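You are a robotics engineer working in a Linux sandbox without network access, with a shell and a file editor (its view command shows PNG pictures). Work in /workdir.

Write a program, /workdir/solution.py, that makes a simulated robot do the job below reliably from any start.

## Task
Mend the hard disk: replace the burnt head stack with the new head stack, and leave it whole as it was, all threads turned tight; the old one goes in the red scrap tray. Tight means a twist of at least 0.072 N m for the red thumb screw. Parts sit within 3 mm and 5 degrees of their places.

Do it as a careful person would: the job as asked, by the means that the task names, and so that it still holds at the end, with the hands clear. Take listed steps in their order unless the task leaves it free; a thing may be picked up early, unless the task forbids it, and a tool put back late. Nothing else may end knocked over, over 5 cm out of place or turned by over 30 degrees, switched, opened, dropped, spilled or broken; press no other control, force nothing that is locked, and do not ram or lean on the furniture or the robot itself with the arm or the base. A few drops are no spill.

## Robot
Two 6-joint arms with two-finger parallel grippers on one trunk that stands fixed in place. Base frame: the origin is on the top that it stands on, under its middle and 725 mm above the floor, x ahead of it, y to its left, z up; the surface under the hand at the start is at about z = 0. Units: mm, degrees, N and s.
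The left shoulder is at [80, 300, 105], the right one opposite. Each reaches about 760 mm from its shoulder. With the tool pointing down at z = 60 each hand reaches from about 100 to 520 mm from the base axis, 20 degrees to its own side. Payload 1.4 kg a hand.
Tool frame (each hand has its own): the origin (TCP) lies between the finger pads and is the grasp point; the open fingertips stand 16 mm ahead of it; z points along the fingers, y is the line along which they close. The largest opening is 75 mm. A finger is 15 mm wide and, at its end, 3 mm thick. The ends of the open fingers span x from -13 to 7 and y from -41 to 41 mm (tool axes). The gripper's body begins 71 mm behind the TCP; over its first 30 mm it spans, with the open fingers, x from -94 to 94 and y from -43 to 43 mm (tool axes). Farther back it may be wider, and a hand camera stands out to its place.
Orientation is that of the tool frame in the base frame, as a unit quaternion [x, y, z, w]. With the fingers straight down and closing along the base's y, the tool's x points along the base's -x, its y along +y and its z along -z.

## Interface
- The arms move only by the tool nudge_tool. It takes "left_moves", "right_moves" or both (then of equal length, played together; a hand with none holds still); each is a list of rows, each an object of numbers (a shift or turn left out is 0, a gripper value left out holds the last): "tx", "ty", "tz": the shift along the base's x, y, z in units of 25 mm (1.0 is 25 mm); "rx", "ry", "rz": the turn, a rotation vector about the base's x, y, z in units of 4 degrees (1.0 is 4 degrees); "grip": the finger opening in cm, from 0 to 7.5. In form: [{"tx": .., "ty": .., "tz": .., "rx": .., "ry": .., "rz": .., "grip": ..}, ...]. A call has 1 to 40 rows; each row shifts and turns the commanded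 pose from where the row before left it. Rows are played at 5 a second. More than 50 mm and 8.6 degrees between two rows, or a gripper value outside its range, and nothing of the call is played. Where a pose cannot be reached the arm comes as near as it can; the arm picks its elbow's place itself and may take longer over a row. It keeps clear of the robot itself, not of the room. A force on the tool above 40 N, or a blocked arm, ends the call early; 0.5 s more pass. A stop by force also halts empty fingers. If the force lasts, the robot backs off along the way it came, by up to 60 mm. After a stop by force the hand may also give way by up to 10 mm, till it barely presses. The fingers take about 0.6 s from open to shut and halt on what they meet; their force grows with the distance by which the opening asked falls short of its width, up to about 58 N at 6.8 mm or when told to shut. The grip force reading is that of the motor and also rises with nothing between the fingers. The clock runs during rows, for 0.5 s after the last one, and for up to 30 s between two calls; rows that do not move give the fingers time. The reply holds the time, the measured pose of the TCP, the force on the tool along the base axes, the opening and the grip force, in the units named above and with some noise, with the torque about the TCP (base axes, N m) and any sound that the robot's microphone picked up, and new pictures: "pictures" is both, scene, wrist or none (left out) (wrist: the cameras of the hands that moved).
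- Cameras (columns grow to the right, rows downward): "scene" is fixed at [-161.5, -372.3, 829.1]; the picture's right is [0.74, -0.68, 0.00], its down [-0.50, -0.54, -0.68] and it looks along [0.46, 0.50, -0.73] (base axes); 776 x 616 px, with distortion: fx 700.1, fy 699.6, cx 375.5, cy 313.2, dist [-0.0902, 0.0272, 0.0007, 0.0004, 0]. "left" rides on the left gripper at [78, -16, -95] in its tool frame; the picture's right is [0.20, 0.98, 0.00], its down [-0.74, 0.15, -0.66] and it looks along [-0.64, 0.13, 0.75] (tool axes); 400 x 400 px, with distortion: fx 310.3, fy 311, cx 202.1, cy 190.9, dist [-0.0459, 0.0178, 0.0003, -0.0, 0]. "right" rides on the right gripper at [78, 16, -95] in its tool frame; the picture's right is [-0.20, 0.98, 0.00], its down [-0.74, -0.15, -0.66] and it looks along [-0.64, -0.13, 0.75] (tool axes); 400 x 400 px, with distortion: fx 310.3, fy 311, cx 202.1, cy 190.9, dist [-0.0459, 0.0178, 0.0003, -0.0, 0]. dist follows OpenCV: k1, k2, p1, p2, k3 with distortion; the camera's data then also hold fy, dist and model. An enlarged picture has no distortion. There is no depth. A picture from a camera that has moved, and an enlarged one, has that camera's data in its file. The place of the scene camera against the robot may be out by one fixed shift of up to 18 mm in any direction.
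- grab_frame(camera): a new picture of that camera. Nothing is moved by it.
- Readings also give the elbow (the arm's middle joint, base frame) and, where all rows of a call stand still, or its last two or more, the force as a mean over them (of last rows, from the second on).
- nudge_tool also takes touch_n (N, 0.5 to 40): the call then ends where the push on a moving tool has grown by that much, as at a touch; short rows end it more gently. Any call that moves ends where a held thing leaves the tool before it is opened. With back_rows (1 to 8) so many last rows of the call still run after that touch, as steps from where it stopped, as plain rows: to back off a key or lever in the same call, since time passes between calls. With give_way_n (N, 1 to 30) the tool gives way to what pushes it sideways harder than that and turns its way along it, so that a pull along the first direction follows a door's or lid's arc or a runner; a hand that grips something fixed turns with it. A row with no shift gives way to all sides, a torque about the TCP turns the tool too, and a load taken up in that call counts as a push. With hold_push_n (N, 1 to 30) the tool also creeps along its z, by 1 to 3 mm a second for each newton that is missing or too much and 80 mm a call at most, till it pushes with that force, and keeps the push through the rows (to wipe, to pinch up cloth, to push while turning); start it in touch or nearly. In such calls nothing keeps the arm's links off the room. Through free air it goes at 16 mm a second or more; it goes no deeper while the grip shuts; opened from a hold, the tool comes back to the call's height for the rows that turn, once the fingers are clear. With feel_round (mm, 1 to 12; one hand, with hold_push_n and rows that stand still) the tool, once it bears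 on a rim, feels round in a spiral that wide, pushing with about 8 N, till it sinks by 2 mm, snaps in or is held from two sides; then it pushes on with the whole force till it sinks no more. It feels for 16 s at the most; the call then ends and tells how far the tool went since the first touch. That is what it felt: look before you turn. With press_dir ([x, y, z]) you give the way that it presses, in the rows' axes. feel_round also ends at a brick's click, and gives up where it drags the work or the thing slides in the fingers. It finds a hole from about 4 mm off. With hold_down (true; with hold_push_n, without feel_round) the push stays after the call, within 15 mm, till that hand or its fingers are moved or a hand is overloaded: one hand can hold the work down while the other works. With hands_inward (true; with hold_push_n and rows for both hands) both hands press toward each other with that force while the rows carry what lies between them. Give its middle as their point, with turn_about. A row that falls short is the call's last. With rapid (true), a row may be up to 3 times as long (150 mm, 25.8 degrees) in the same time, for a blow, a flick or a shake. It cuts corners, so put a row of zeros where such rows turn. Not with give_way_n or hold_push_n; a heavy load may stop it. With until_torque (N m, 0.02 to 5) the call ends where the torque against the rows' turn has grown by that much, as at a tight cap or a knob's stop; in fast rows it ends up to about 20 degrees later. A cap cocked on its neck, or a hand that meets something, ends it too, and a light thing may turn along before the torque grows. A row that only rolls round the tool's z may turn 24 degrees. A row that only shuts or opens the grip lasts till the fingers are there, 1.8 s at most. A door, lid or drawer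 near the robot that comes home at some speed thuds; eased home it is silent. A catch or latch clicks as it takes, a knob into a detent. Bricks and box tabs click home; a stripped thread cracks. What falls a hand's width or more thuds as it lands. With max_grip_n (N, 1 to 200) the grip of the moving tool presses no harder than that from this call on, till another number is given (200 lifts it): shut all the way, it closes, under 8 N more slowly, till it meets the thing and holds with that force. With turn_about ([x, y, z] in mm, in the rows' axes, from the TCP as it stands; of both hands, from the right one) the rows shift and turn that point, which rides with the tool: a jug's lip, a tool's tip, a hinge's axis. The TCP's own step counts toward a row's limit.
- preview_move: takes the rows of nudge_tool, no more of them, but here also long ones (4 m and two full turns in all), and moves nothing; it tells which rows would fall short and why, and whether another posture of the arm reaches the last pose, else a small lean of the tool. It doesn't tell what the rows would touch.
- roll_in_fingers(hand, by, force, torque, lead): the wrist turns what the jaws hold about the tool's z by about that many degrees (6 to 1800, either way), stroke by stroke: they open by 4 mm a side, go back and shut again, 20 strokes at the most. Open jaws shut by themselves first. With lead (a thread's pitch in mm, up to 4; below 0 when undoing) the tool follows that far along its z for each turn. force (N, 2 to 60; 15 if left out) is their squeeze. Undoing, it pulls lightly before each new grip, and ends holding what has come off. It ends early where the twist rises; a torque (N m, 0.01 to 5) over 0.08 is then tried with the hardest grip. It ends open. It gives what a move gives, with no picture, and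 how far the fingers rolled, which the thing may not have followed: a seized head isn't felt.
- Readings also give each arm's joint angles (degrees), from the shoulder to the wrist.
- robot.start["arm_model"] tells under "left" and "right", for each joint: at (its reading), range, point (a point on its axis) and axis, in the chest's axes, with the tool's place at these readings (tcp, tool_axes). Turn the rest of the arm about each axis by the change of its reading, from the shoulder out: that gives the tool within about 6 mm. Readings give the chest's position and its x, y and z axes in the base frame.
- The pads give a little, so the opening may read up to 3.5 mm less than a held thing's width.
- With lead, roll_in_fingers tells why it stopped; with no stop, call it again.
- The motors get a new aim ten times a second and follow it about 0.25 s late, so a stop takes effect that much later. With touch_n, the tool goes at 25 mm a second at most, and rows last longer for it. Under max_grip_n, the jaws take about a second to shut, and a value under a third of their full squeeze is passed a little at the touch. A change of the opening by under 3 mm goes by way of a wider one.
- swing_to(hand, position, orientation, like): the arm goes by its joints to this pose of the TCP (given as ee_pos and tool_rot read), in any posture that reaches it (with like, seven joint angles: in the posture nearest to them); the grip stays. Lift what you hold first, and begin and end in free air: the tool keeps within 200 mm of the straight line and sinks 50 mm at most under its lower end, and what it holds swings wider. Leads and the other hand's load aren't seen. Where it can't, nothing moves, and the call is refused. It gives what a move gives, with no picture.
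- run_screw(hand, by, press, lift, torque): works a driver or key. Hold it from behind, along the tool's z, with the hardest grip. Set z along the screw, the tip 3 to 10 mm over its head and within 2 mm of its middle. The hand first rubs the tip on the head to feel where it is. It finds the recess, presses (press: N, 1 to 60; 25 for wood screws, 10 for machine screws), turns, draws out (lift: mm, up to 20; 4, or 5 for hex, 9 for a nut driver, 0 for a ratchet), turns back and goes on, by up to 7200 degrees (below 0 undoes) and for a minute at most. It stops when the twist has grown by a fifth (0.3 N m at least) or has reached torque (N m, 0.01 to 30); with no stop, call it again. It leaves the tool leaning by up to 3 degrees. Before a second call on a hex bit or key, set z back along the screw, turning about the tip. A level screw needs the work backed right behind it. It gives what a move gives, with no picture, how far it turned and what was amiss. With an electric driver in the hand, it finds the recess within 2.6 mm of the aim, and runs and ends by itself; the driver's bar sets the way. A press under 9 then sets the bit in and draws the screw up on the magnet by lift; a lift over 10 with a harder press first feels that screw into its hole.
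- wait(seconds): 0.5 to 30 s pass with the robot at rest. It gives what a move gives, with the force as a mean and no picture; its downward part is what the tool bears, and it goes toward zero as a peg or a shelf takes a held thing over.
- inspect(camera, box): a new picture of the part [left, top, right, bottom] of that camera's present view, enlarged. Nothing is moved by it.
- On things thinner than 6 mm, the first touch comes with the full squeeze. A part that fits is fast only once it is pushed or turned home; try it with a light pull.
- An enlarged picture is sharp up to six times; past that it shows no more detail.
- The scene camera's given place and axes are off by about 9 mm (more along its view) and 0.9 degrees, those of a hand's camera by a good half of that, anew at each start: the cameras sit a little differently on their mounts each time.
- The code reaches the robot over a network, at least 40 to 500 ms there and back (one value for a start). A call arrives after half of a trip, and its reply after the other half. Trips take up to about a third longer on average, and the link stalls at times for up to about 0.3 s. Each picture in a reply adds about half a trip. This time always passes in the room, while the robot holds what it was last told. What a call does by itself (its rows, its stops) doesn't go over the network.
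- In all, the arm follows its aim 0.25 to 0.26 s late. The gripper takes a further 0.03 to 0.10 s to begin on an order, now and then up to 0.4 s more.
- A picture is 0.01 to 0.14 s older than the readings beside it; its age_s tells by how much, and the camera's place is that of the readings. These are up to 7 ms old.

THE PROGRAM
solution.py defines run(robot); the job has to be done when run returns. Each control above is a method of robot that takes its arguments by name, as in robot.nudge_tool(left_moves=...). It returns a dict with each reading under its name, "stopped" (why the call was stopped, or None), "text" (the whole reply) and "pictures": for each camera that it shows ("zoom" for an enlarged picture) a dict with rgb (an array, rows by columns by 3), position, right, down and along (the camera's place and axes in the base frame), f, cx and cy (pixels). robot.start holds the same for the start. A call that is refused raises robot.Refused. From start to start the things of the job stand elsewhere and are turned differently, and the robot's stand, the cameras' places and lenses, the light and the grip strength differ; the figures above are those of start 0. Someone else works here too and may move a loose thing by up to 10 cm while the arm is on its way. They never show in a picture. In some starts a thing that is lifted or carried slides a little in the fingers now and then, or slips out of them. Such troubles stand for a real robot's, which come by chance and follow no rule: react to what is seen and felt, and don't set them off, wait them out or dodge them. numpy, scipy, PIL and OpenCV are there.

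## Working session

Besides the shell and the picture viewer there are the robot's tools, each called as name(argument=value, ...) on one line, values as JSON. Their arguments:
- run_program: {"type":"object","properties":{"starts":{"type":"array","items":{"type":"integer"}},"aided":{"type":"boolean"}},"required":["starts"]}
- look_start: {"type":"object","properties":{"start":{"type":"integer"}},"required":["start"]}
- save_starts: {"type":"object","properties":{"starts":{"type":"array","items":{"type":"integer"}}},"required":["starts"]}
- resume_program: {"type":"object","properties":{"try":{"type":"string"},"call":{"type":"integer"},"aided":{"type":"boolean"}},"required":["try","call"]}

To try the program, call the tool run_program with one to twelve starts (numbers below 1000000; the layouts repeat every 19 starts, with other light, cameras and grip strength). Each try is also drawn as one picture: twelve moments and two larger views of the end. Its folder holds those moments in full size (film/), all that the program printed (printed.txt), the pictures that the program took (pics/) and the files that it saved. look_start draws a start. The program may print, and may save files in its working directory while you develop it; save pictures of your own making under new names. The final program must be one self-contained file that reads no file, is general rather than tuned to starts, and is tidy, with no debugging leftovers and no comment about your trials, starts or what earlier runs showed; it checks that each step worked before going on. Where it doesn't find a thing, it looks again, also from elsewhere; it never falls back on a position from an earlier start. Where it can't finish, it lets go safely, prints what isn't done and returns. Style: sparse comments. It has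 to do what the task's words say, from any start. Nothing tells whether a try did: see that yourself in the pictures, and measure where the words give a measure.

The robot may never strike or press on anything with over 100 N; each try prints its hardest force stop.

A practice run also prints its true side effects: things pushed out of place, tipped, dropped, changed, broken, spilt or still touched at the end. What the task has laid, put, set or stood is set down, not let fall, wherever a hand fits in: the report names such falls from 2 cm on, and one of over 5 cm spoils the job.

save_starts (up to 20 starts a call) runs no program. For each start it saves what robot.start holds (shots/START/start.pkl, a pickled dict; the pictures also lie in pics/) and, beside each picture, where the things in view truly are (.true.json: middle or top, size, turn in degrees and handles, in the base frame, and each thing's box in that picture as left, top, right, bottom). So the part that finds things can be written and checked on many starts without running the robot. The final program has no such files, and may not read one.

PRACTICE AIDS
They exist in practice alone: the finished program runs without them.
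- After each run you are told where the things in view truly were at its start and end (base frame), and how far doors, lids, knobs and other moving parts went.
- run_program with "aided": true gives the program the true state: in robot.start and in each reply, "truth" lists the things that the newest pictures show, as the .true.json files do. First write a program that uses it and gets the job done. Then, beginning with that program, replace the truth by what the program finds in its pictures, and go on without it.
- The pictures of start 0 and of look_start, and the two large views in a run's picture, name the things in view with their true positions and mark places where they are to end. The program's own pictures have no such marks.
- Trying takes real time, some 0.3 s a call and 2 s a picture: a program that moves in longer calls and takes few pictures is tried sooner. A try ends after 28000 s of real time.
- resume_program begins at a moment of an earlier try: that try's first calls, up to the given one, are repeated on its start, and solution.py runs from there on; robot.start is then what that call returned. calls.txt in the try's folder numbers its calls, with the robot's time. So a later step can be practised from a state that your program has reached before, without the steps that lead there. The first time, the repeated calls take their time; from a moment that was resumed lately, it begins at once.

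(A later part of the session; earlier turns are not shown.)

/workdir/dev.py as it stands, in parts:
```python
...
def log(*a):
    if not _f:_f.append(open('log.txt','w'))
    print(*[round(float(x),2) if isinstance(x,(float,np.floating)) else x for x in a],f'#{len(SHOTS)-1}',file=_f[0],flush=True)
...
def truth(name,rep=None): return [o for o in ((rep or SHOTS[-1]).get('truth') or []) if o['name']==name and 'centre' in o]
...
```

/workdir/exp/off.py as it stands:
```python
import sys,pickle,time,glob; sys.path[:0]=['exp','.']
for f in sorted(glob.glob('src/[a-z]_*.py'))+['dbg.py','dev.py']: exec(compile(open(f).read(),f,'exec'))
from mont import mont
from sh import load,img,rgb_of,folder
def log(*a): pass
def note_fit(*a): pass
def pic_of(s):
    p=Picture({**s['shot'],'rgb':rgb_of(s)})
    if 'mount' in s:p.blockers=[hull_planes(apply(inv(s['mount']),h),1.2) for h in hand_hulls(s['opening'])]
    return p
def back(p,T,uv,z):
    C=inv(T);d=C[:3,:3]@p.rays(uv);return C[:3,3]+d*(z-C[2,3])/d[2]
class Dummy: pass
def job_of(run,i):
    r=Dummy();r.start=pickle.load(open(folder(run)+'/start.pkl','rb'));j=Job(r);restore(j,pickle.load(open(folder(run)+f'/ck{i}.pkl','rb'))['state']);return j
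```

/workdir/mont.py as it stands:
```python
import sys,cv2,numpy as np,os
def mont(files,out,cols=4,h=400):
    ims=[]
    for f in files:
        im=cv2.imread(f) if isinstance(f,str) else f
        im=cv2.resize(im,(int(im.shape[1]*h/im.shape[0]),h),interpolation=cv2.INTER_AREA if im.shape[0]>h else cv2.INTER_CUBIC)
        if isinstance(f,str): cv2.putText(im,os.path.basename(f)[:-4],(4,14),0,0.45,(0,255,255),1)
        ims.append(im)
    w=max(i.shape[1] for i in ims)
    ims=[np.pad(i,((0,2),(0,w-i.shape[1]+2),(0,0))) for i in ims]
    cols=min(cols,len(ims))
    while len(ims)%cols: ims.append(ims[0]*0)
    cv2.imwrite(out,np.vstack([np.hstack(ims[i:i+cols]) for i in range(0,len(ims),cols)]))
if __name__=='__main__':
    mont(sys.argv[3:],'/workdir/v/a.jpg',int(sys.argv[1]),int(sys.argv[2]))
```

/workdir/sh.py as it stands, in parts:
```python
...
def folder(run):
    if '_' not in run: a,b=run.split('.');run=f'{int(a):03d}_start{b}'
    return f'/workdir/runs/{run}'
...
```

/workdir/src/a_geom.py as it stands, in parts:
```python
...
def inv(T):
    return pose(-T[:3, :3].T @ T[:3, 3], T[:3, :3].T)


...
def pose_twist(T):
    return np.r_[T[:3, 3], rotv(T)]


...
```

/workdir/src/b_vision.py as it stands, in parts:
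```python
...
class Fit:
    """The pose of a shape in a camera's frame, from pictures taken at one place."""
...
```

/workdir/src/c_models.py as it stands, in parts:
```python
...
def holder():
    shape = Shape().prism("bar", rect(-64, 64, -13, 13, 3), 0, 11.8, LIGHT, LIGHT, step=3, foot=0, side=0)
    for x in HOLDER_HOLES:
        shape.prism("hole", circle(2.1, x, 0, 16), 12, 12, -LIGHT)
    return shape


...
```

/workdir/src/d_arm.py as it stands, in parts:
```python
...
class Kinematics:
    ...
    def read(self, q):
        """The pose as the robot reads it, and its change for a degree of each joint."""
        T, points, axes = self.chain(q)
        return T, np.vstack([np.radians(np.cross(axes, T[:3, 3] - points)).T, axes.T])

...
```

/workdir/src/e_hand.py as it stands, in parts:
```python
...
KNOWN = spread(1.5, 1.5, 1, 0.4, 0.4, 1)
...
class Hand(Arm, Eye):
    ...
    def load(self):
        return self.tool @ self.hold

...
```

```bash
cd /workdir; cat > lg.sh <<'E'
#!/bin/bash
# lg.sh RUN.START FROM TO [extra exclude regex]
d=$(printf '/workdir/runs/%03d_start%s' ${1%.*} ${1#*.})
awk -v a=$2 -v b=$3 '/^STEP/{k=$2} k>=a && k<=b' $d/log.txt | grep -Ev "${4:-settle|stroke}" | sed -E 's/\[ +/[/g; s/ +/ /g; s/ \]/]/g; s/measure left/meas/; s/sight left/sight/; s/ head stack//' | cut -c1-170
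E
chmod +x lg.sh; ./lg.sh 24.7 7 13
```

```text
STEP 7 take off the cover calls 255 clock None #81
 sight 0.95 290 [0.68 1.19 -0.23 0.03 0. 0.35] #83
 sight 0.95 267 [-0.16 0.48 -0.22 0.09 0.01 0.1] #84
 sight 0.94 262 [-1.23 -1.03 0.04 -0.06 0.03 -0.2] #85
 close cover 17.0 39.8 [0.48 0.69 28.15] #85
 hold cover 0.98 259 [0.47 -0.11 0. 0.03 -0.22 -0.12] 17.0 #86
 hold cover 0.97 257 [0.06 -0.01 -0. 0.02 -0.12 -0.01] 17.0 #87
 down [-1.92 -3.05 -0.75] #87
 meas cover 0.89 263 [-0.08 -0.51 -0.71 0.28 0.11 0.07] #88
 sight 0.95 303 [-0.56 0.39 -0.15 0.13 0.02 -0.09] #89
STEP 8 take off the magnet calls 284 clock None #89
 sight right 0.88 407 [-4.42 -8.84 -1.46 0.56 -1.88 0.72] #91
 sight right 0.9 381 [-1.26 1.27 1.46 0.08 -0.06 -0.15] #92
 sight right 0.92 292 [0.53 1.37 -1.31 -0.05 -0.03 0.16] #93
 sight right 0.86 407 [-2.2 -2.27 0.6 -0.16 0.7 0.18] #94
 sight 0.88 128 [0.27 0.92 -0.41 0.08 0.11 0.32] #95
 sight 0.87 149 [-1.35 -0.38 -0.08 0.07 0.13 -0.17] #96
 sight 0.84 216 [0.23 -0.24 0.02 -0.15 0.16 -0.15] #97
 close magnet 40.7 45.1 [1.49 0.28 9.33] #97
 sight right 0.63 252 [-0.11 0.05 1.21 0.09 0.05 -0.07] #98
 sight right 0.62 244 [-0.36 0.05 0.07 -0.06 -0.01 -0.] #99
 pull 5 [0.39 -0.04 0.28] #99
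 pull 6 [0.09 -0.21 0.48] #99
 pull 7 [0.33 -0.1 0.67] #99
 pull 8 [0.33 -0.19 0.77] #99
 pull 9 [-0.11 -0.46 0.85] #99
 *** heard: pop #99
 pull 10 [3.91 -6.24 11.5] #99
 hold magnet 0.92 96 [-0.2 0.4 0.37 0.04 0.01 -0.05] 40.7 #100
 hold magnet 0.91 95 [-0.04 -0.01 -0.02 -0.02 0.08 -0.04] 40.7 #101
 down [0.24 -1.38 0.2] #101
 down [0.32 -1.23 -0.16] #101
 meas magnet 0.99 133 [0.02 -0.21 0.42 0.03 -0.16 0.21] #102
STEP 9 put the burnt in the tray calls 336 clock None #102
 meas tray 0.99 107 [-4.4 0.6 2.59 0.05 0.32 -0.32] #103
 sight 0.95 273 [0.78 0.81 -0.5 -0.09 0.21 0.17] #104
 sight 0.95 293 [-0.52 -0.9 0.18 -0.17 -0.11 -0.21] #105
 sight 0.96 301 [-0.23 0.14 -0.31 -0.01 0.06 -0.07] #106
 close burnt 13.8 34.5 [-2.82 0.03 12.98] #106
 meas disk 0.28 56 [-3.58 -1.65 -14.31 1.54 0.24 -0.65] #107
 host lifted 0.72 0.22 #107
 hold burnt 0.95 91 [-0.12 0.15 0.27 0.13 0.04 0.35] 13.8 #108
 hold burnt 0.95 90 [0.02 -0.02 0.1 0.08 0.27 0.01] 13.8 #109
 meas tray 1.0 82 [0.46 0.36 0.79 -0.15 -0.06 0.06] #110
 hold burnt 0.97 92 [-0. 0.01 0.06 0.04 0.15 -0.02] 13.8 #111
 down [2.32 -1.11 4.84] #111
 meas burnt 0.97 144 [-0.09 -0.5 -0.14 0.11 -0.5 0.22] #112
STEP 10 fit the new calls 364 clock None #112
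 meas new 0.96 201 [1.25 0.74 1.44 0.17 -0.1 0.35] #113
 meas stand 1.0 82 [1.25 0.1 0.16 -0.13 -0.04 0.32] #114
 meas new 0.96 200 [0.85 -0.9 0.14 0.01 -0.12 -0.06] #115
 meas new 0.99 181 [-0.71 1.09 -0.34 0.07 -0.14 -0.19] #116
 meas new 0.99 200 [0.33 -0.52 0.19 0.01 -0.09 0.05] #117
 close new 13.8 34.5 [-1.51 -0.13 11.91] #117
 hold new 0.92 117 [-0.27 0.04 0.23 0.03 0.14 -0.02] 13.8 #118
 hold new 0.96 122 [0. -0.01 0. -0.06 0.07 -0.02] 13.8 #119
 sight 0.97 315 [-0.41 -0.28 -0.43 -0.06 0.1 -0.17] #120
 hold new 0.98 124 [0.01 -0. -0. -0.03 0. -0.01] 13.8 #121
 sight 0.96 305 [-0.07 -0.05 -0.11 -0.12 0.11 0.1] #122
 peck [0. 0. 0.] [0.85 0.62 6.47 0.46 -0.74 -0.01] -4.53 #122
 home [0.33 0.21 1.02 0.03 -0.18 -0.01] #122
 sight 0.94 346 [-0.02 0.12 -0.25 -0.11 0.11 0.08] #123
 meas new 0.96 199 [0.34 0.16 0.13 -0.18 -0.03 -1.32] #124
seated new [0.67 0.37 1.16 -0.15 -0.21 -1.33] #124
STEP 11 fit the magnet calls 398 clock None #124
 meas magnet 0.93 106 [0.66 -1.15 0.57 0.23 -0.25 0.14] #125
 meas magnet 0.98 130 [-1.4 1.91 -0.26 -0.19 0.14 -0.36] #126
 meas magnet 0.96 132 [1.09 -0.98 -0.28 -0.04 -0.03 0.27] #127
 meas magnet 0.97 135 [0.49 -0.62 0.04 0.03 -0.01 0.01] #128
 close magnet 40.7 45.5 [1.27 -0.37 10.33] #128
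 hold magnet 0.91 96 [0.08 -0.3 -0.07 -0.06 0.14 0.02] 40.7 #129
 hold magnet 0.94 99 [-0. 0.02 -0.01 0.02 -0.1 -0.04] 40.7 #130
 sight 0.84 168 [-1.53 -0.9 0.18 -0.09 0.3 -0.26] #131
 hold magnet 0.91 96 [-0. -0.02 0.01 -0.01 -0.02 -0.] 40.7 #132
 sight 0.89 203 [0.35 0.36 -0.18 -0.05 0.12 -0.06] #133
 peck [0. 0. 0.] [0.22 0.63 1.21 0.37 -0.56 -0.09] -3.79 #133
 home [-0.36 0.44 1.05 -0.07 0.37 -0.06] #133
 push 4 [-0.32 0.57 0.65 -0.11 0.22 -0.09] #133
 *** heard: snap #133
 push 8 [0.34 0.88 -0.74 -0.03 -0.01 -0.15] #133
 push 12 [0.6 1. -1. -0.05 -0.21 -0.16] #133
 sight 0.92 157 [-0.17 -0.41 -0.17 -0.13 -0.02 0.01] #134
 meas magnet 0.96 128 [0.71 -0.59 0.24 0. -0.22 0.18] #135
seated magnet [0.19 0.01 0.2 -0.02 0.09 0.08] #135
STEP 12 fit the cover calls 433 clock None #135
 meas cover 0.94 261 [0.91 0.25 0.1 0.24 -0.09 -0.05] #136
 meas cover 0.93 284 [-0.66 -0.24 -0.01 -0.16 0.03 0.03] #137
 meas cover 0.9 253 [0.47 0.79 -0.15 0.08 0.1 0.13] #138
 meas cover 0.88 240 [0.41 -0.23 -0.15 0.05 -0.11 0.01] #139
 close cover 17.0 40.8 [-0.21 0.34 27.27] #139
 hold cover 0.98 256 [-0.3 -0.22 0.37 -0.03 -0.09 -0.02] 17.0 #140
 hold cover 0.96 251 [0.01 0.05 0.02 0.03 -0.03 0.01] 17.0 #141
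 sight 0.14 5 [-0.44 -0.39 -0.24 -0. 0.03 -0.01] #142
 hold cover 0.98 257 [0.01 0.02 0.02 -0. -0.02 0.] 17.0 #143
 sight 0.14 7 [-0.16 -0.16 -0.04 0.01 -0.01 -0.03] #144
 hold cover 0.98 255 [0.02 -0.03 -0.01 0. -0.02 -0.01] 17.0 #145
 hold cover 0.98 256 [0.01 -0.01 -0.01 -0. -0.01 -0.] 17.0 #146
 peck [0. 0. 0.] [0.14 0.54 12.76 0.56 0.05 -0.] -2.24 #146
 hold cover 0.98 256 [0.01 -0.02 -0.02 -0.01 -0.06 -0.01] 17.0 #147
 peck [0. 0. 0.] [0.49 0.48 12.11 0.46 -0.09 0.01] -2.89 #147
 home [-0.18 -0.45 -0.16 -0.1 -0.03 -0.03] #147
 sight 0.95 285 [-0.11 -0.48 -0.25 -0.06 -0.04 0.06] #148
 meas cover 0.95 278 [0.16 0.43 0.11 0.07 0.01 0.07] #149
seated cover [-0.02 -0.02 -0.05 -0.03 -0.03 0.04] #149
STEP 13 fit and tighten screw 1 calls 482 clock None #149
 meas screw 1 0.82 131 [1.56 0.87 1.8 -0.09 -0.05 -0.] #150
 meas screw 1 0.89 141 [-0.37 -0.59 -0.02 0.01 0.02 0.] #151
 meas screw 1 0.93 148 [0.11 0.37 0.15 0.09 -0.04 -0.] #152
 close screw 1 13.8 28.4 [-0.57 -0.98 16.07] #152
 hold screw 1 0.91 116 [0.17 -1.2 0.15 -0.42 -0.1 0.1] 13.8 #153
 hold screw 1 0.86 108 [-0.03 0.04 -0.03 0. 0.13 0.] 13.8 #154
 sight 0.98 250 [0.35 -0.12 0.38 0.1 0.02 -0.01] #155
 hold screw 1 0.88 111 [0.02 -0.01 -0. -0.02 -0.02 0.01] 13.8 #156
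 sight 0.99 228 [0.07 0.32 -0.11 0.15 0.03 0.05] #157
 peck [0. 0. 0.] [-0.97 0.55 1.63 -0.1 0.42 0.13] -3.07 #157
 home [-0.71 0.15 0.07 0.13 0.23 -0.07] #157
 sight 0.9 165 [-0.82 0.35 -0.09 0.09 0.23 0.07] #158
 meas screw 1 0.91 144 [-0.06 0.18 0.11 -0. 0.13 -0.] #159
 rise screw 1 [-0.06 0.18 3.16] #159
 sight 0.92 164 [-2.61 0.07 -0.18 0.18 0.46 -0.33] #160
 meas screw 1 0.89 141 [0.14 0.24 0.34 0.14 0.07 -0.] #161
 rise screw 1 [0.14 0.24 0.34] #161
 [0.51 0.93 -1.15 -0.59 -0.82 -0.44] [0.08, -0.02, 0.06] [-0.9, 5.0, -1.3] #161
 [0.59 0.96 -1.2 -0.6 -0.81 -0.49] [0.14, -0.03, 0.05] [-0.1, 3.8, -0.6] #161
 [0.43 -1.18 0.52 0.73 -0.8 -0.47] [-0.05, -0.11, 0.12] [3.6, -4.6, 0.1] #161
 [0.42 -0.9 0.34 0.7 -1.02 -0.56] [-0.03, -0.07, 0.07] [3.0, -2.7, -0.2] #161
twist 0 [-0.44 -0.49 -0.47 -0.56] #161
 [0.51 1. -1.2 -0.42 -1.1 -0.96] [-0.03, -0.09, 0.12] [-3.4, 6.1, -0.4] #161
 [0.68 0.93 -1.13 -0.6 -0.88 -0.64] [0.1, -0.01, 0.09] [-0.5, 3.9, 0.1] #161
 [0.57 -1.29 0.5 0.79 -1.16 -0.95] [-0.05, -0.08, 0.12] [3.9, -5.8, 0.3] #161
 [0.64 -1.39 0.64 0.85 -1.04 -0.91] [-0.05, -0.1, 0.13] [4.1, -5.2, -1.1] #161
twist 14 [-0.96 -0.64 -0.95 -0.91] #161
 [0.7 1.09 -1.02 -0.42 -1.04 -0.96] [-0.05, -0.09, 0.17] [-1.2, 4.8, 0.2] #161
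 [0.72 1.13 -1.07 -0.33 -1.07 -1.73] [0.02, -0.03, 0.24] [-1.8, 3.4, 0.5] #161
 [0.76 -0.98 0.42 1.01 -0.87 -1.01] [-0.11, 0.02, 0.15] [4.9, -2.3, -0.3] #161
 [0.65 -1.09 0.57 0.99 -0.94 -1.52] [-0.01, -0.01, 0.22] [4.3, -4.9, 0.4] #161
twist 25 [-0.96 -1.73 -1.01 -1.52] #161
 [0.45 1.04 -1.16 -1. -0.85 -0.47] [0.09, 0.0, 0.04] [-0.6, 4.5, -1.0] #161
 [0.4 1.01 -1.15 -0.89 -0.92 -0.56] [0.07, -0.04, 0.08] [-2.0, 5.5, -0.1] #161
 [0.56 -0.92 0.42 0.67 -0.71 -0.34] [-0.05, -0.03, 0.05] [1.0, -2.8, -0.8] #161
 [0.53 -0.77 0.41 0.83 -0.83 -0.44] [-0.02, -0.08, 0.04] [3.0, -4.1, 1.1] #161
twist 0 [-0.47 -0.56 -0.34 -0.44] #161
 [0.69 1.12 -1.18 -0.41 -0.85 -1.16] [0.12, 0.06, 0.16] [-0.1, 3.7, 0.4] #161
 [0.78 1.12 -1.15 -0.41 -0.81 -1.23] [0.12, -0.03, 0.28] [-0.7, 2.8, -0.6] #161
 [0.73 -0.89 0.34 0.97 -0.9 -0.92] [0.04, 0.0, 0.14] [3.2, -3.8, 1.1] #161
 [0.74 -0.95 0.47 0.98 -0.73 -1.41] [-0.08, 0.01, 0.23] [4.0, -4.9, -0.2] #161
twist 25 [-1.16 -1.23 -0.92 -1.41] #161
 sight 0.93 268 [-1.42 -0.83 0.13 0.17 0.08 -0.37] #162
 meas screw 1 0.87 138 [0.26 0.29 -0.35 -0.15 0.01 0.] #163
 rise screw 1 [0.26 0.29 -0.02] #163
```

```bash
cd /workdir && python3 sh.py 4 380 24.7 107 112p 122 124 124p 135p 142 144; ./lg.sh 24.7 14 16 'settle|stroke|^ +\[|sight|meas|hold'
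```

```text
STEP 14 fit and tighten screw 2 calls 561 clock 1264.8 #163
 close screw 2 13.8 28.5 [0.08 -0.06 16.52] #166
 peck [0. 0. 0.] [0.23 -0.34 0.07 -0.15 0.46 0.15] -4.63 #171
 home [0.54 0.02 -0.09 -0.03 -0.4 0.05] #171
 rise screw 2 [0.11 -0.19 2.83] #173
 rise screw 2 [0.4 -0.25 0.05] #175
twist 0 [-0.6 -0.53 -0.47 -0.18] #175
twist 14 [-0.99 -0.91 -1.05 -0.66] #175
twist 25 [-0.68 -1.11 -1.05 -0.86] #175
twist 0 [-0.47 -0.32 -0.26 -0.47] #175
twist 25 [-1.08 -0.61 -1.16 -1.27] #175
 rise screw 2 [-0.31 -0.2 0.14] #177
STEP 15 fit and tighten screw 3 calls 645 clock 1463.9 #177
 close screw 3 13.6 28.3 [0.46 -0.7 15.91] #180
 peck [0. 0. 0.] [-0.12 0.15 -0.18 -0.37 0.3 0.15] -4.88 #185
 home [-0.02 0.21 -0.27 0.32 -0.02 -0.1] #185
 rise screw 3 [0.11 -0.19 2.9] #187
 rise screw 3 [-0.29 -0.12 0.32] #189
twist 0 [-0.4 -0.48 -0.38 -0.17] #189
twist 14 [-0.87 -0.66 -0.87 -1.07] #189
twist 25 [-1.16 -1.06 -1.16 -0.56] #189
twist 0 [-0.26 -0.27 -0.27 -0.27] #189
twist 25 [-0.67 -1.16 -1.26 -0.66] #189
 rise screw 3 [-0.06 0.27 0.25] #191
STEP 16 fit and tighten screw 4 calls 724 clock 1655.8 #191
 close screw 4 13.6 28.4 [0.31 0.42 15.89] #194
 peck [0. 0. 0.] [-0.57 0.08 0.18 0.23 1.03 -0.03] -4.52 #199
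 home [-0.34 0.08 -0.03 0.08 0.13 0.01] #199
 rise screw 4 [0.21 -0.04 3.13] #201
 rise screw 4 [0.15 -0.05 0.19] #203
twist 0 [-0.47 -0.38 -0.48 -0.56] #203
twist 14 [-1.15 -0.76 -0.76 -1.15] #203
twist 25 [-1.45 -1.16 -1.27 -0.95] #203
twist 0 [-0.35 -0.36 -0.46 -0.65] #203
twist 25 [-1.15 -1.35 -1.36 -1.04] #203
 rise screw 4 [0.26 -0.09 -0.1] #205
END clock 1860.1 cpu 57.41 #205
```

View /workdir/v/a.jpg

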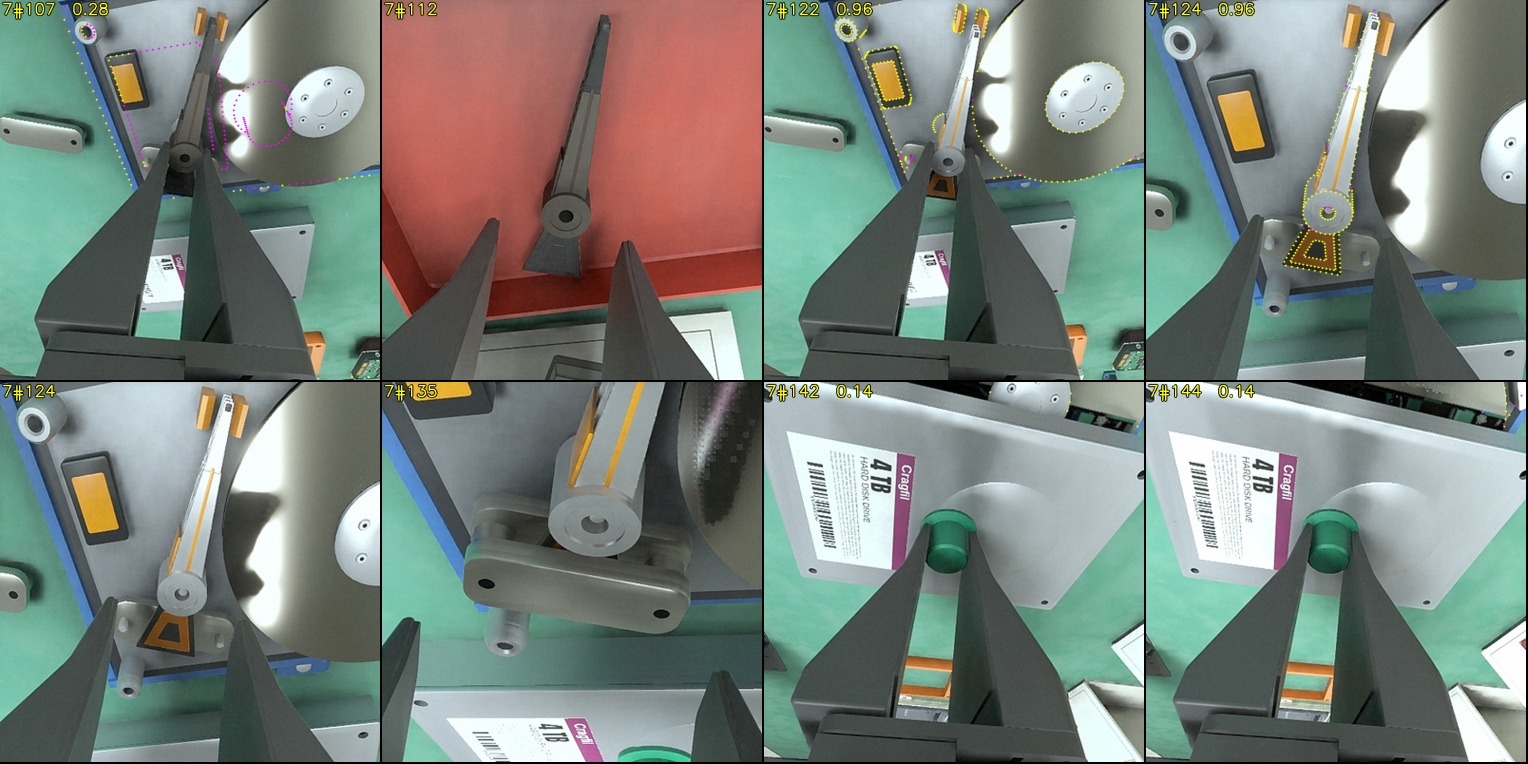

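```bash
cd /workdir && echo S0; ./lg.sh 24.0 6 6 settle; echo S2; ./lg.sh 24.2 4 4 settle; echo S3;  ./lg.sh 24.3 6 6 'settle|holder' | head -50; echo S11; ./lg.sh 24.11 5 6 'settle|holder' | (head -40; echo ...; tail -32)
```

```text
S0
STEP 6 take out screw 4 calls 218 clock None #67
 sight 0.92 107 [1.13 0.76 -0.48 0. -0.14 0.11] #68
 sight 0.95 227 [-1.13 -0.68 -0.44 -0.09 0.24 0.06] #69
 meas screw 4 0.86 136 [0.09 0.23 -0.16 -0.07 -0.01 0.] #70
 rise screw 4 [0.09 0.23 -0.16] #70
 stroke [2.86 0.08 0.96] #70
 stroke [2.4 -0.12 1.08] #70
 stroke [0.37 0.5 1.69] #70
 stroke [1.24 -1.54 0.76] #70
 stroke [-0.66 -0.03 -0.4] #70
 stroke [-0.23 0.21 0.51] #70
 stroke [-0.06 -0.59 0.65] #70
 stroke [0.44 -0.53 0.53] #70
 stroke [-0.82 -0.4 0.98] #70
 stroke [-0.22 -0.41 0.21] #70
 stroke [-0.58 -0.05 0.93] #70
 stroke [0.6 -1.02 1.03] #70
 sight 0.95 228 [0.25 1.08 -0.53 0.18 0.16 0.16] #71
 meas screw 4 0.28 44 [-0.2 -0.23 5.68 0.17 -0.23 -0.] #72
FAIL take out screw 4 the screw 4 is not seen #72
 sight 0.85 110 [0.5 0.08 -0.22 0.03 -0.13 -0.04] #73
 sight 0.95 236 [-0.34 -1.02 -0.15 -0.14 0.21 0.13] #74
 meas screw 4 0.26 41 [0.51 -1.29 6.28 0.8 0.38 0.] #75
FAIL take out screw 4 the screw 4 is not seen #75
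END clock 701.8 cpu 26.42 #75
S2
STEP 4 take out screw 2 calls 110 clock None #41
 sight 0.44 25 [-0.04 0.58 -0.27 -0.12 -0.01 -0.03] #42
FAIL take out screw 2 the disk is not seen #42
 sight 0.41 24 [0.28 1.05 -0.41 -0.15 0.04 0.09] #43
FAIL take out screw 2 the disk is not seen #43
END clock 270.0 cpu 18.99 #43
S3
STEP 6 take out screw 4 calls 159 clock None #56
 sight 0.82 120 [0.71 0.23 -0.38 0.07 -0.1 0.19] #57
 sight 0.97 220 [-0.47 -0.46 -0.53 -0.07 0.17 0.03] #58
 meas screw 4 0.84 134 [-0.02 -0.03 -0.3 -0.06 -0.11 -0.] #59
 rise screw 4 [-0.02 -0.03 -0.3] #59
 stroke [-0.73 0.5 -0.25] #59
 stroke [0.59 1.08 0.83] #59
 stroke [0.39 -0.19 -0.44] #59
 stroke [-0.69 0. 1.04] #59
 stroke [-0.51 0.11 -0.1] #59
 stroke [-0.18 -0.09 -0.36] #59
 stroke [0.45 0.19 -0.09] #59
 stroke [-0.21 -0.17 -0.29] #59
 stroke [0.1 0.33 -0.09] #59
 stroke [-0.17 -0.19 -0.51] #59
 stroke [-1.28 -0.13 0.24] #59
 stroke [0.86 -0.31 0.27] #59
 sight 0.98 217 [-0.6 0.48 -0.08 -0.22 0.03 -0.04] #60
 meas screw 4 0.82 130 [0.09 -0.29 -0.01 0.06 -0.04 -0.] #61
 rise screw 4 [0.09 -0.29 3.04] #61
 close screw 4 13.7 29.9 [-0.24 -0.73 15.98] #61
 meas cover 0.88 52 [-1.34 -0.68 -0.57 0.16 -0.08 -0.11] #62
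 host lifted -0.36 1.92 #62
 hold screw 4 0.86 101 [0.27 -0.34 0.11 -0.46 -0. -0.15] 13.7 #63
 hold screw 4 0.91 106 [-0.2 -0.22 -0.31 -0.02 0.02 0.] 13.7 #64
 hold screw 4 0.85 99 [0.09 0.08 0.05 0.16 -0.14 0.02] 13.7 #66
 peck [0. 0. 0.] [0.34 1.28 5.76 -0.25 -0.54 0.05] -2.24 #67
 hold screw 4 0.88 102 [-0.02 -0.06 -0.03 -0.08 -0.01 -0.02] 13.7 #68
 peck [0. 0. 0.] [0.49 1.17 5.9 -0.83 -0.95 -0.09] -2.1 #69
 hold screw 4 0.85 99 [-0.09 -0.03 -0.05 0.01 0.11 0.03] 13.7 #70
 peck [1. 0. 0.] [2.43 1.68 5.69 -0.27 -0.82 -0.11] -2.31 #71
 hold screw 4 0.87 101 [0.08 0.03 0.04 0.01 -0.11 -0.03] 13.7 #72
 peck [-1. 0. 0.] [0.12 0.56 5.71 -1.08 -0.85 -0.44] -2.29 #73
 hold screw 4 0.86 100 [0.01 -0.01 -0. -0.03 -0.04 -0.02] 13.7 #74
 peck [0. 1. 0.] [0.5 1.47 5.85 -0.6 -0.72 -0.28] -2.15 #75
 hold screw 4 0.9 104 [0.01 0.01 0.01 0.02 -0.01 0.] 13.7 #76
 peck [-0. -1. 0.] [0.39 -0.29 6.16 -0.86 -0.43 -0.47] -1.84 #77
 hold screw 4 0.87 101 [-0.08 -0.07 -0.08 -0.05 0.04 -0.] 13.7 #78
 peck [1.27 1.27 0.] [1.72 1.82 6.09 -0.39 -1.02 -0.51] -1.91 #79
 hold screw 4 0.84 98 [0.08 0.05 0.06 0.04 -0.1 -0.01] 13.7 #80
 peck [-1.27 -1.27 0.] [-0. 0.4 5.94 -0.31 -0.64 -0.57] -2.06 #81
 hold screw 4 0.89 104 [0.01 0.03 0.03 0.02 0. 0.01] 13.7 #82
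 peck [-1.27 1.27 0.] [-0.47 2.52 5.78 -0.48 -0.04 0.15] -2.22 #83
 hold screw 4 0.87 101 [-0.18 -0.03 -0.09 0.1 0.28 0.1] 13.7 #84
 peck [1.27 -1.27 0.] [1.07 -0.85 5.95 -0.88 -0.03 -0.3] -2.05 #85
FAIL take out screw 4 the screw 4 does not go into its place #85
 hold screw 4 0.89 105 [0.21 0.22 0.19 0.15 -0.21 -0.02] 13.7 #86
 hold screw 4 0.91 106 [0.04 -0.07 -0.01 -0.12 -0.07 -0.06] 13.7 #88
 peck [0. 0. 0.] [0.91 0.61 6.05 -0.8 -0.42 -0.14] -1.95 #89
 hold screw 4 0.91 106 [-0.04 -0.05 -0.04 -0.05 0.02 -0.02] 13.7 #90
S11
STEP 5 take out screw 3 calls 159 clock None #54
 sight 0.96 275 [1.08 -0.11 0.9 -0.15 0.08 0.14] #55
 sight 0.98 139 [0.08 -1.34 0.42 -0.04 -0.14 -0.24] #56
 meas screw 3 0.83 132 [0.09 -0.05 0.4 -0.26 -0.04 0.] #57
 rise screw 3 [0.09 -0.06 0.4] #57
 stroke [0.55 -1.13 1.84] #57
 stroke [0.63 0.51 1.55] #57
 stroke [0.22 -0.79 0.42] #57
 stroke [1.17 -0.51 0.01] #57
 stroke [-0.88 0.51 0.95] #57
 stroke [-0.26 0.31 -0.04] #57
 stroke [-0.12 -0.44 0.86] #57
 stroke [-0.42 -0.75 0.64] #57
 stroke [-0.57 -0.05 -0.12] #57
 stroke [0.82 -0.26 0.62] #57
 sight 0.99 145 [-0.45 1.01 0.36 0.09 -0.08 0.02] #58
 meas screw 3 0.81 128 [0.33 0.11 0.26 -0.18 0.02 0.] #59
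 rise screw 3 [0.33 0.1 3.31] #59
 close screw 3 13.9 27.5 [-0.44 -0.87 16.57] #59
 meas cover 0.86 261 [-1.59 -1.65 -0.37 -0.22 0.1 -0.14] #60
 host lifted -0.09 -4.44 #60
 hold screw 3 0.93 119 [-1.41 -0.45 0.48 1.99 0.33 0.86] 13.8 #61
 hold screw 3 0.93 118 [-0.05 0.02 -0. 0.11 0.09 0.06] 13.8 #62
 hold screw 3 0.91 116 [-0.03 0.07 -0.01 0.16 0.08 0.07] 13.8 #64
 peck [0. 0. 0.] [0.36 0.25 7.66 -0.27 -0.32 0.34] -0.34 #65
 hold screw 3 0.93 119 [-0.03 0.09 -0.01 0.31 0.07 0.13] 13.8 #66
 peck [0. 0. 0.] [0.7 0.44 7.47 -0.03 -0.57 0.55] -0.53 #67
 hold screw 3 0.93 119 [0. 0.02 0. 0.12 -0. 0.05] 13.8 #68
 peck [1. 0. 0.] [1.6 0.26 5.85 0.12 -0.41 0.36] -2.15 #69
 hold screw 3 0.9 116 [0. 0.06 -0.01 0.19 0.02 0.08] 13.8 #70
 peck [-1. 0. 0.] [-0.06 0.19 6.51 0.22 -0.79 0.32] -1.49 #71
 hold screw 3 0.9 116 [-0. -0.02 0.01 -0.01 -0. -0.01] 13.8 #72
 peck [0. 1. 0.] [0.6 0.89 8.03 -0.14 -0.11 -0.03] 0.03 #73
 hold screw 3 0.85 109 [0.13 0. 0.1 -0.05 -0.07 -0.02] 13.7 #74
 peck [-0. -1. 0.] [1.21 -0.86 7.37 -0.09 -0.49 -0.09] -0.63 #75
 hold screw 3 0.9 115 [-0.08 -0. -0.05 0.02 0.09 0.01] 13.7 #76
 peck [1.27 1.27 0.] [1.91 1.46 8.04 -0.47 -0.5 0.42] 0.04 #77
 hold screw 3 0.89 114 [0.17 0.09 0.13 0.14 -0.11 0.05] 13.7 #78
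 peck [-1.27 -1.27 0.] [-0.39 -0.84 7.81 0.83 -0.25 0.31] -0.19 #79
 hold screw 3 0.89 114 [-0.14 -0.08 -0.09 -0.11 0.13 -0.04] 13.7 #80
...
```

```bash
cd /workdir && ./lg.sh 24.11 5 6 'settle|holder|hold screw' | tail -36; python3 sh.py 4 380 24.0 71p 24.2 42 24.3 66 67 68 24.11 64 65 66
```

```text
 peck [-1. 0. 0.] [1.2 -0.27 6.06 0.33 -0.89 0.16] -1.94 #93
 peck [0. 1. 0.] [1.2 0.82 8.12 0.22 -0.57 0.25] 0.12 #95
 peck [-0. -1. 0.] [2.15 -0.11 8.02 1.1 -0.46 0.21] 0.02 #97
 peck [1.27 1.27 0.] [2.27 1.77 7.95 -0.14 -0.37 -0.04] -0.05 #99
 peck [-1.27 -1.27 0.] [1.35 0.3 4. 0.1 -1.17 -0.03] -4.0 #101
 home [1.51 -0.37 0.44 0.02 -0.19 0.07] #101
 meas screw 3 0.85 135 [-0.3 0.15 -0.2 -0.01 -0.06 0.] #102
STEP 6 take out screw 4 calls 418 clock None #102
 sight 0.9 90 [0.42 0.78 -0.63 0.39 -0.09 0.17] #103
 sight 0.93 240 [-0.04 -0.53 0.21 0.09 -0.08 0.06] #104
 meas screw 4 0.91 144 [-0.04 -0.22 -0.35 0.07 -0.12 -0.] #105
 rise screw 4 [-0.05 -0.22 -0.35] #105
 stroke [-1.89 2.88 0.89] #105
 stroke [-0.26 0.85 0.67] #105
 stroke [0.99 -0.64 0.13] #105
 stroke [0.51 -0.06 0.02] #105
 stroke [0.9 -0.76 -0.13] #105
 stroke [-0.16 0.21 -0.18] #105
 stroke [-0.54 0.09 -0.47] #105
 stroke [0.71 -0.89 -0.13] #105
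 stroke [-0.21 0.45 -0.53] #105
 stroke [-0.87 0.09 0.78] #105
 stroke [-0.09 -0.75 -0.54] #105
 stroke [-0.55 -0.05 -0.39] #105
 sight 0.96 243 [0.31 1.18 0.31 0.03 -0.04 0.41] #106
 meas screw 4 0.87 139 [0.26 -0.21 -0.6 -0.05 -0.1 -0.] #107
 rise screw 4 [0.26 -0.22 2.45] #107
 *** stopped stopped in row 10 (left hand): the held thing left the tool; the commanded pose is now the measured one #107
FAIL take out screw 4 stopped in row 10 (left hand): the held thing left the tool; the commanded pose is now the measured one #107
 sight 0.88 85 [0.17 -0.44 0.1 0.1 -0. 0.37] #108
 sight 0.94 245 [-1.06 -1.14 -0.31 0.08 0.01 -0.02] #109
 meas screw 4 0.86 136 [-0.02 -0.1 -0.01 -0.08 -0.02 -0.] #110
 rise screw 4 [-0.02 -0.1 2.44] #110
 *** stopped stopped in row 12 (left hand): the held thing left the tool; the commanded pose is now the measured one #110
FAIL take out screw 4 stopped in row 12 (left hand): the held thing left the tool; the commanded pose is now the measured one #110
END clock 963.6 cpu 33.78 #110
```

View /workdir/v/a.jpg

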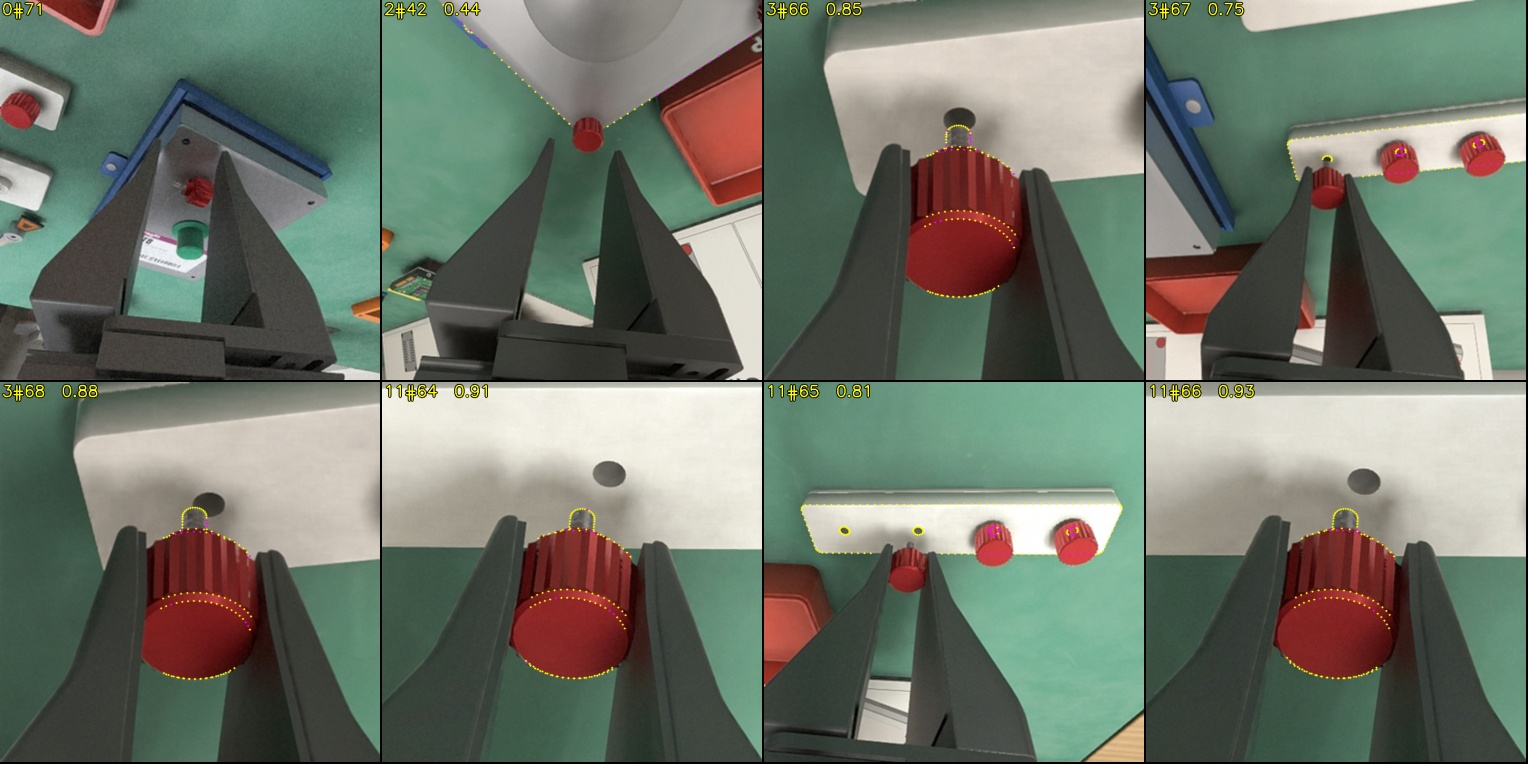

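```bash
cd /workdir && ./lg.sh 24.11 5 5 'stroke|hold screw' | sed -n 14,60p; cat > exp/q3.py <<'E'
exec(open('exp/off.py').read())
for run,idx in (('23.0',(31,33,34)),('24.11',(105,107,110))):
    D=load(run)
    for i in idx:
        s=D['shots'][i];print(run,i,[(o['centre'],o['yaw'],o['tilt']) for o in truth('red thumb screw',s)])
D=load('24.11')
for i in (64,66,68,70,72):
    a,b=D['shots'][i],D['shots'][i+1];fa=[f for f in D['fits'] if f['n']==i][0];fb=[f for f in D['fits'] if f['n']==i+1][0]
    rel=inv(fb['T'])@fa['T'];print(i,rel[:3,3],pose_twist(b['cam']@fb['T']))
    p=pic_of(a);g=Fit([p],holder(),fb['T'],KNOWN,coarse=False);print('   zoom',pose_twist(inv(fb['T'])@g.T),g.quality)
E
python3 exp/q3.py
```

```text
 settle [0. -0.45 0. 3.24 0.22 0.12] 0.16 #59
 settle [0. 4.37 0. 1.78 0.33 0.07] 0.09 #59
 settle [0. 3.99 0. 1.08 0.47 -0.01] -0.02 #59
 settle [0. 0.56 0. -0.03 0.75 -0.03] -0.04 #59
 close screw 3 13.9 27.5 [-0.44 -0.87 16.57] #59
 meas cover 0.86 261 [-1.59 -1.65 -0.37 -0.22 0.1 -0.14] #60
 host lifted -0.09 -4.44 #60
 meas screw holder 0.8 139 [1.51 0.13 1.07 0.24 -0.18 0.3] #63
 meas screw holder 0.81 134 [-0.7 -0.39 -0.13 -0. 0.06 0.08] #65
 settle [0. 7.88 0. -1.03 2.75 -0.15] -0.19 #65
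 settle [0. 8.29 0. -0.89 0.94 -0.22] -0.28 #65
 settle [0. 8.48 0. -0.76 0.49 -0.23] -0.29 #65
 settle [0. 8.57 0. -0.7 0.4 -0.24] -0.3 #65
 settle [0. 8.67 0. -0.54 0.28 -0.22] -0.28 #65
 settle [0. 8.75 0. -0.46 0.27 -0.23] -0.28 #65
 settle [0. 8.83 0. -0.44 -0.26 -0.22] -0.27 #65
 peck [0. 0. 0.] [0.36 0.25 7.66 -0.27 -0.32 0.34] -0.34 #65
 meas screw holder 0.8 132 [-0.05 0.26 0.19 0.03 0.06 -0.03] #67
 settle [0. 7.2 0. -1.71 1.87 -0.38] -0.48 #67
 settle [0. 7.27 0. -1.42 0.35 -0.39] -0.49 #67
 settle [0. 7.44 0. -1.34 0.24 -0.44] -0.56 #67
 settle [0. 7.53 0. -1.3 0.07 -0.46] -0.58 #67
 settle [0. 7.64 0. -1.07 -0.07 -0.48] -0.61 #67
 settle [0. 7.64 0. -1.02 0.27 -0.44] -0.56 #67
 settle [0. 7.81 0. -0.94 0.34 -0.44] -0.55 #67
 peck [0. 0. 0.] [0.7 0.44 7.47 -0.03 -0.57 0.55] -0.53 #67
 meas screw holder 0.79 130 [0.21 0.16 -0.13 0.02 -0.09 0.15] #69
 settle [0. 7.07 0. -2.03 0.47 -0.24] -0.3 #69
 settle [0. 7.24 0. -1.08 -0.5 -0.27] -0.34 #69
 settle [0. 7.26 0. -0.99 -0.39 -0.3] -0.38 #69
 settle [0. 7.51 0. -0.94 0.11 -0.31] -0.39 #69
 settle [0. 7.61 0. -0.89 0.02 -0.3] -0.38 #69
 settle [0. 7.78 0. -0.87 -0.2 -0.33] -0.42 #69
 settle [0. 7.94 0. -0.81 0.12 -0.29] -0.37 #69
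 peck [1. 0. 0.] [1.6 0.26 5.85 0.12 -0.41 0.36] -2.15 #69
 meas screw holder 0.8 133 [0.13 -0.63 0.2 -0.05 0.01 -0.44] #71
 settle [0. 4.96 0. -0.6 0.38 -0.19] -0.23 #71
 settle [0. 4.97 0. -0.57 0.13 -0.19] -0.24 #71
 settle [0. 4.95 0. -0.7 -0.13 -0.22] -0.28 #71
 settle [0. 5.14 0. -0.71 0.17 -0.25] -0.32 #71
 settle [0. 5.14 0. -0.69 0.25 -0.25] -0.31 #71
 settle [0. 5.15 0. -0.7 -0.12 -0.28] -0.36 #71
 settle [0. 5.32 0. -0.6 0.03 -0.28] -0.35 #71
 peck [-1. 0. 0.] [-0.06 0.19 6.51 0.22 -0.79 0.32] -1.49 #71
 meas screw holder 0.78 125 [-0.41 0.1 -0.13 0.01 -0.04 0.19] #73
 settle [0. 6.12 0. -2.93 0.53 0.04] 0.05 #73
 settle [0. 6.5 0. -2.69 -0.76 0.02] 0.02 #73
23.0 31 [([194.0, 43.0, 34.0], -90.0, 0), ([326.0, 43.0, 34.0], -90.0, 0), ([194.0, -44.0, 34.0], -90.0, 0), ([326.0, -44.0, 34.0], -90.0, 0)]
23.0 33 [([194.0, 43.0, 37.0], 87.0, 0), ([326.0, 43.0, 34.0], -90.0, 0), ([194.0, -44.0, 34.0], -90.0, 0), ([326.0, -44.0, 34.0], -90.0, 0)]
23.0 34 [([194.0, 43.0, 39.0], -119.0, 1), ([326.0, 43.0, 35.0], -90.0, 1), ([194.0, -44.0, 35.0], -90.0, 1), ([326.0, -44.0, 34.0], -90.0, 1)]
24.11 105 [([381.0, 302.0, 15.0], 27.0, 0), ([376.0, 93.0, 34.0], -90.0, 0), ([383.0, 240.0, 15.0], 165.0, 0), ([383.0, 271.0, 15.0], 178.0, 0)]
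24.11 107 [([381.0, 302.0, 15.0], 27.0, 0), ([376.0, 94.0, 37.0], -151.0, 0), ([383.0, 240.0, 15.0], 165.0, 0), ([383.0, 271.0, 15.0], 178.0, 0)]
24.11 110 [([381.0, 302.0, 15.0], 27.0, 0), ([376.0, 94.0, 37.0], -155.0, 0), ([383.0, 240.0, 15.0], 165.0, 0), ([383.0, 271.0, 15.0], 178.0, 0)]
64 [18.77  0.51 19.68] [391.95 244.89  -1.18   0.43   0.5  -87.89]
   zoom [ 0.    0.38 -0.55 -0.2   0.02 -0.01] 0.9318181818181818
66 [17.73 -0.11 18.99] [392.2  244.95  -0.99   0.5    0.52 -87.91]
   zoom [-0.02  0.35 -0.48 -0.18  0.01 -0.  ] 0.9047619047619048
68 [16.01 -0.86 18.81] [392.37 244.74  -1.12   0.45   0.43 -87.77]
   zoom [-0.08  0.39 -0.51 -0.2   0.01  0.02] 0.8863636363636364
70 [16.72  1.46 16.78] [391.74 244.58  -0.92   0.42   0.48 -88.21]
   zoom [-0.01  0.37 -0.48 -0.18  0.02  0.01] 0.8837209302325582
72 [16.86 -1.56 17.93] [391.83 245.    -1.05   0.4    0.43 -88.02]
   zoom [-0.05  0.37 -0.5  -0.19  0.02  0.02] 0.9024390243902439
```

```bash
cd /workdir && cat > exp/q4.py <<'E'
exec(open('exp/off.py').read())
for run in ('24.0','24.2','24.3','24.7','24.11'):
    for i in (3,4,5,6,13):
        try:S=pickle.load(open(folder(run)+f'/ck{i}.pkl','rb'))['state']['left']
        except Exception: continue
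        print(run,i,S['lead'][0],S['lead'][1],S['q'].round())
E
python3 exp/q4.py
```

```text
24.0 3 [-0.58 -1.37 -0.99 -0.76 -0.73 -0.65] [0.54 1.13 0.85 0.59 0.81 0.65] [ 30.   8. 103.  67.  89.   3.]
24.0 4 [-0.57 -1.4  -0.99 -0.84 -0.77 -0.57] [0.7  1.05 0.83 0.49 0.85 0.69] [ 37.   9. 111.  51.  88.   3.]
24.0 5 [-0.56 -1.67 -0.99 -0.76 -1.18 -0.51] [0.85 0.85 1.07 0.9  0.85 0.72] [ 32.   5. 116.  50.  89.   3.]
24.0 6 [-0.41 -1.72 -0.99 -0.52 -1.09 -0.44] [0.95 0.81 1.01 0.78 0.78 0.78] [ 26.   3. 118.  51.  88.   3.]
24.2 3 [-0.48 -1.26 -0.9  -0.86 -0.72 -0.67] [0.56 1.07 0.78 0.78 0.78 0.74] [ 31.   7. 105.  66.  90.  -1.]
24.2 4 [-0.54 -1.3  -0.9  -1.35 -0.78 -0.63] [0.53 1.18 0.77 0.73 0.72 0.74] [ 40.  10. 110.  53.  90.  -1.]
24.3 3 [-0.6  -1.46 -0.96 -0.67 -0.77 -0.66] [0.55 1.16 0.9  0.68 0.77 0.54] [  8.   3. 110.  69.  89.  -2.]
24.3 4 [-0.62 -1.37 -0.96 -0.58 -0.97 -0.6 ] [0.51 1.01 0.81 0.65 0.8  0.47] [ -3.  -3. 125.  52.  90.  -2.]
24.3 5 [-0.66 -1.32 -0.96 -0.42 -0.8  -0.61] [0.51 1.1  0.61 0.71 0.85 0.47] [  5.  -3. 125.  52.  89.  -2.]
24.3 6 [-0.76 -1.25 -0.96 -0.41 -0.99 -0.7 ] [0.51 1.24 0.42 0.95 0.56 0.47] [ 13.  -2. 124.  53.  90.  -2.]
24.7 3 [-0.55 -1.38 -1.02 -0.64 -0.84 -0.61] [0.56 1.2  0.89 1.15 1.14 0.69] [30. 14. 97. 72. 91.  1.]
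24.7 4 [-0.52 -1.38 -1.02 -0.63 -1.   -0.59] [0.67 1.19 0.74 1.05 1.05 0.69] [ 20.   4. 118.  55.  90.   1.]
24.7 5 [-0.51 -1.01 -1.02 -0.4  -0.94 -0.59] [0.76 1.27 0.48 1.11 0.86 0.69] [ 26.   9. 114.  55.  90.   1.]
24.7 6 [-0.44 -1.43 -1.02 -0.44 -1.06 -0.62] [0.84 1.18 0.37 1.28 0.78 0.68] [ 31.  13. 109.  56.  90.   1.]
24.7 13 [-0.59 -1.78 -0.78 -0.87 -1.06 -0.64] [0.77 0.61 0.9  0.68 0.99 0.83] [ 56.  24.  88.  65.  86. -35.]
24.11 3 [-0.52 -1.51 -1.07 -0.89 -0.75 -0.72] [0.49 1.07 0.85 0.92 0.79 0.6 ] [ 8. 20. 88. 69. 90. -3.]
24.11 4 [-0.65 -1.46 -1.07 -1.17 -0.75 -0.81] [0.45 1.19 0.75 0.81 0.62 0.55] [  0.  14. 105.  52.  90.  -3.]
24.11 5 [-0.81 -1.55 -1.07 -1.08 -0.75 -1.03] [0.35 0.92 0.93 0.59 0.68 0.55] [  6.  13. 105.  51.  90.  -2.]
24.11 6 [-0.9  -1.02 -1.07 -1.35 -0.32 -1.43] [0.23 0.91 1.59 0.26 0.99 0.28] [ 11.  14. 104.  51.  90.  -3.]
```

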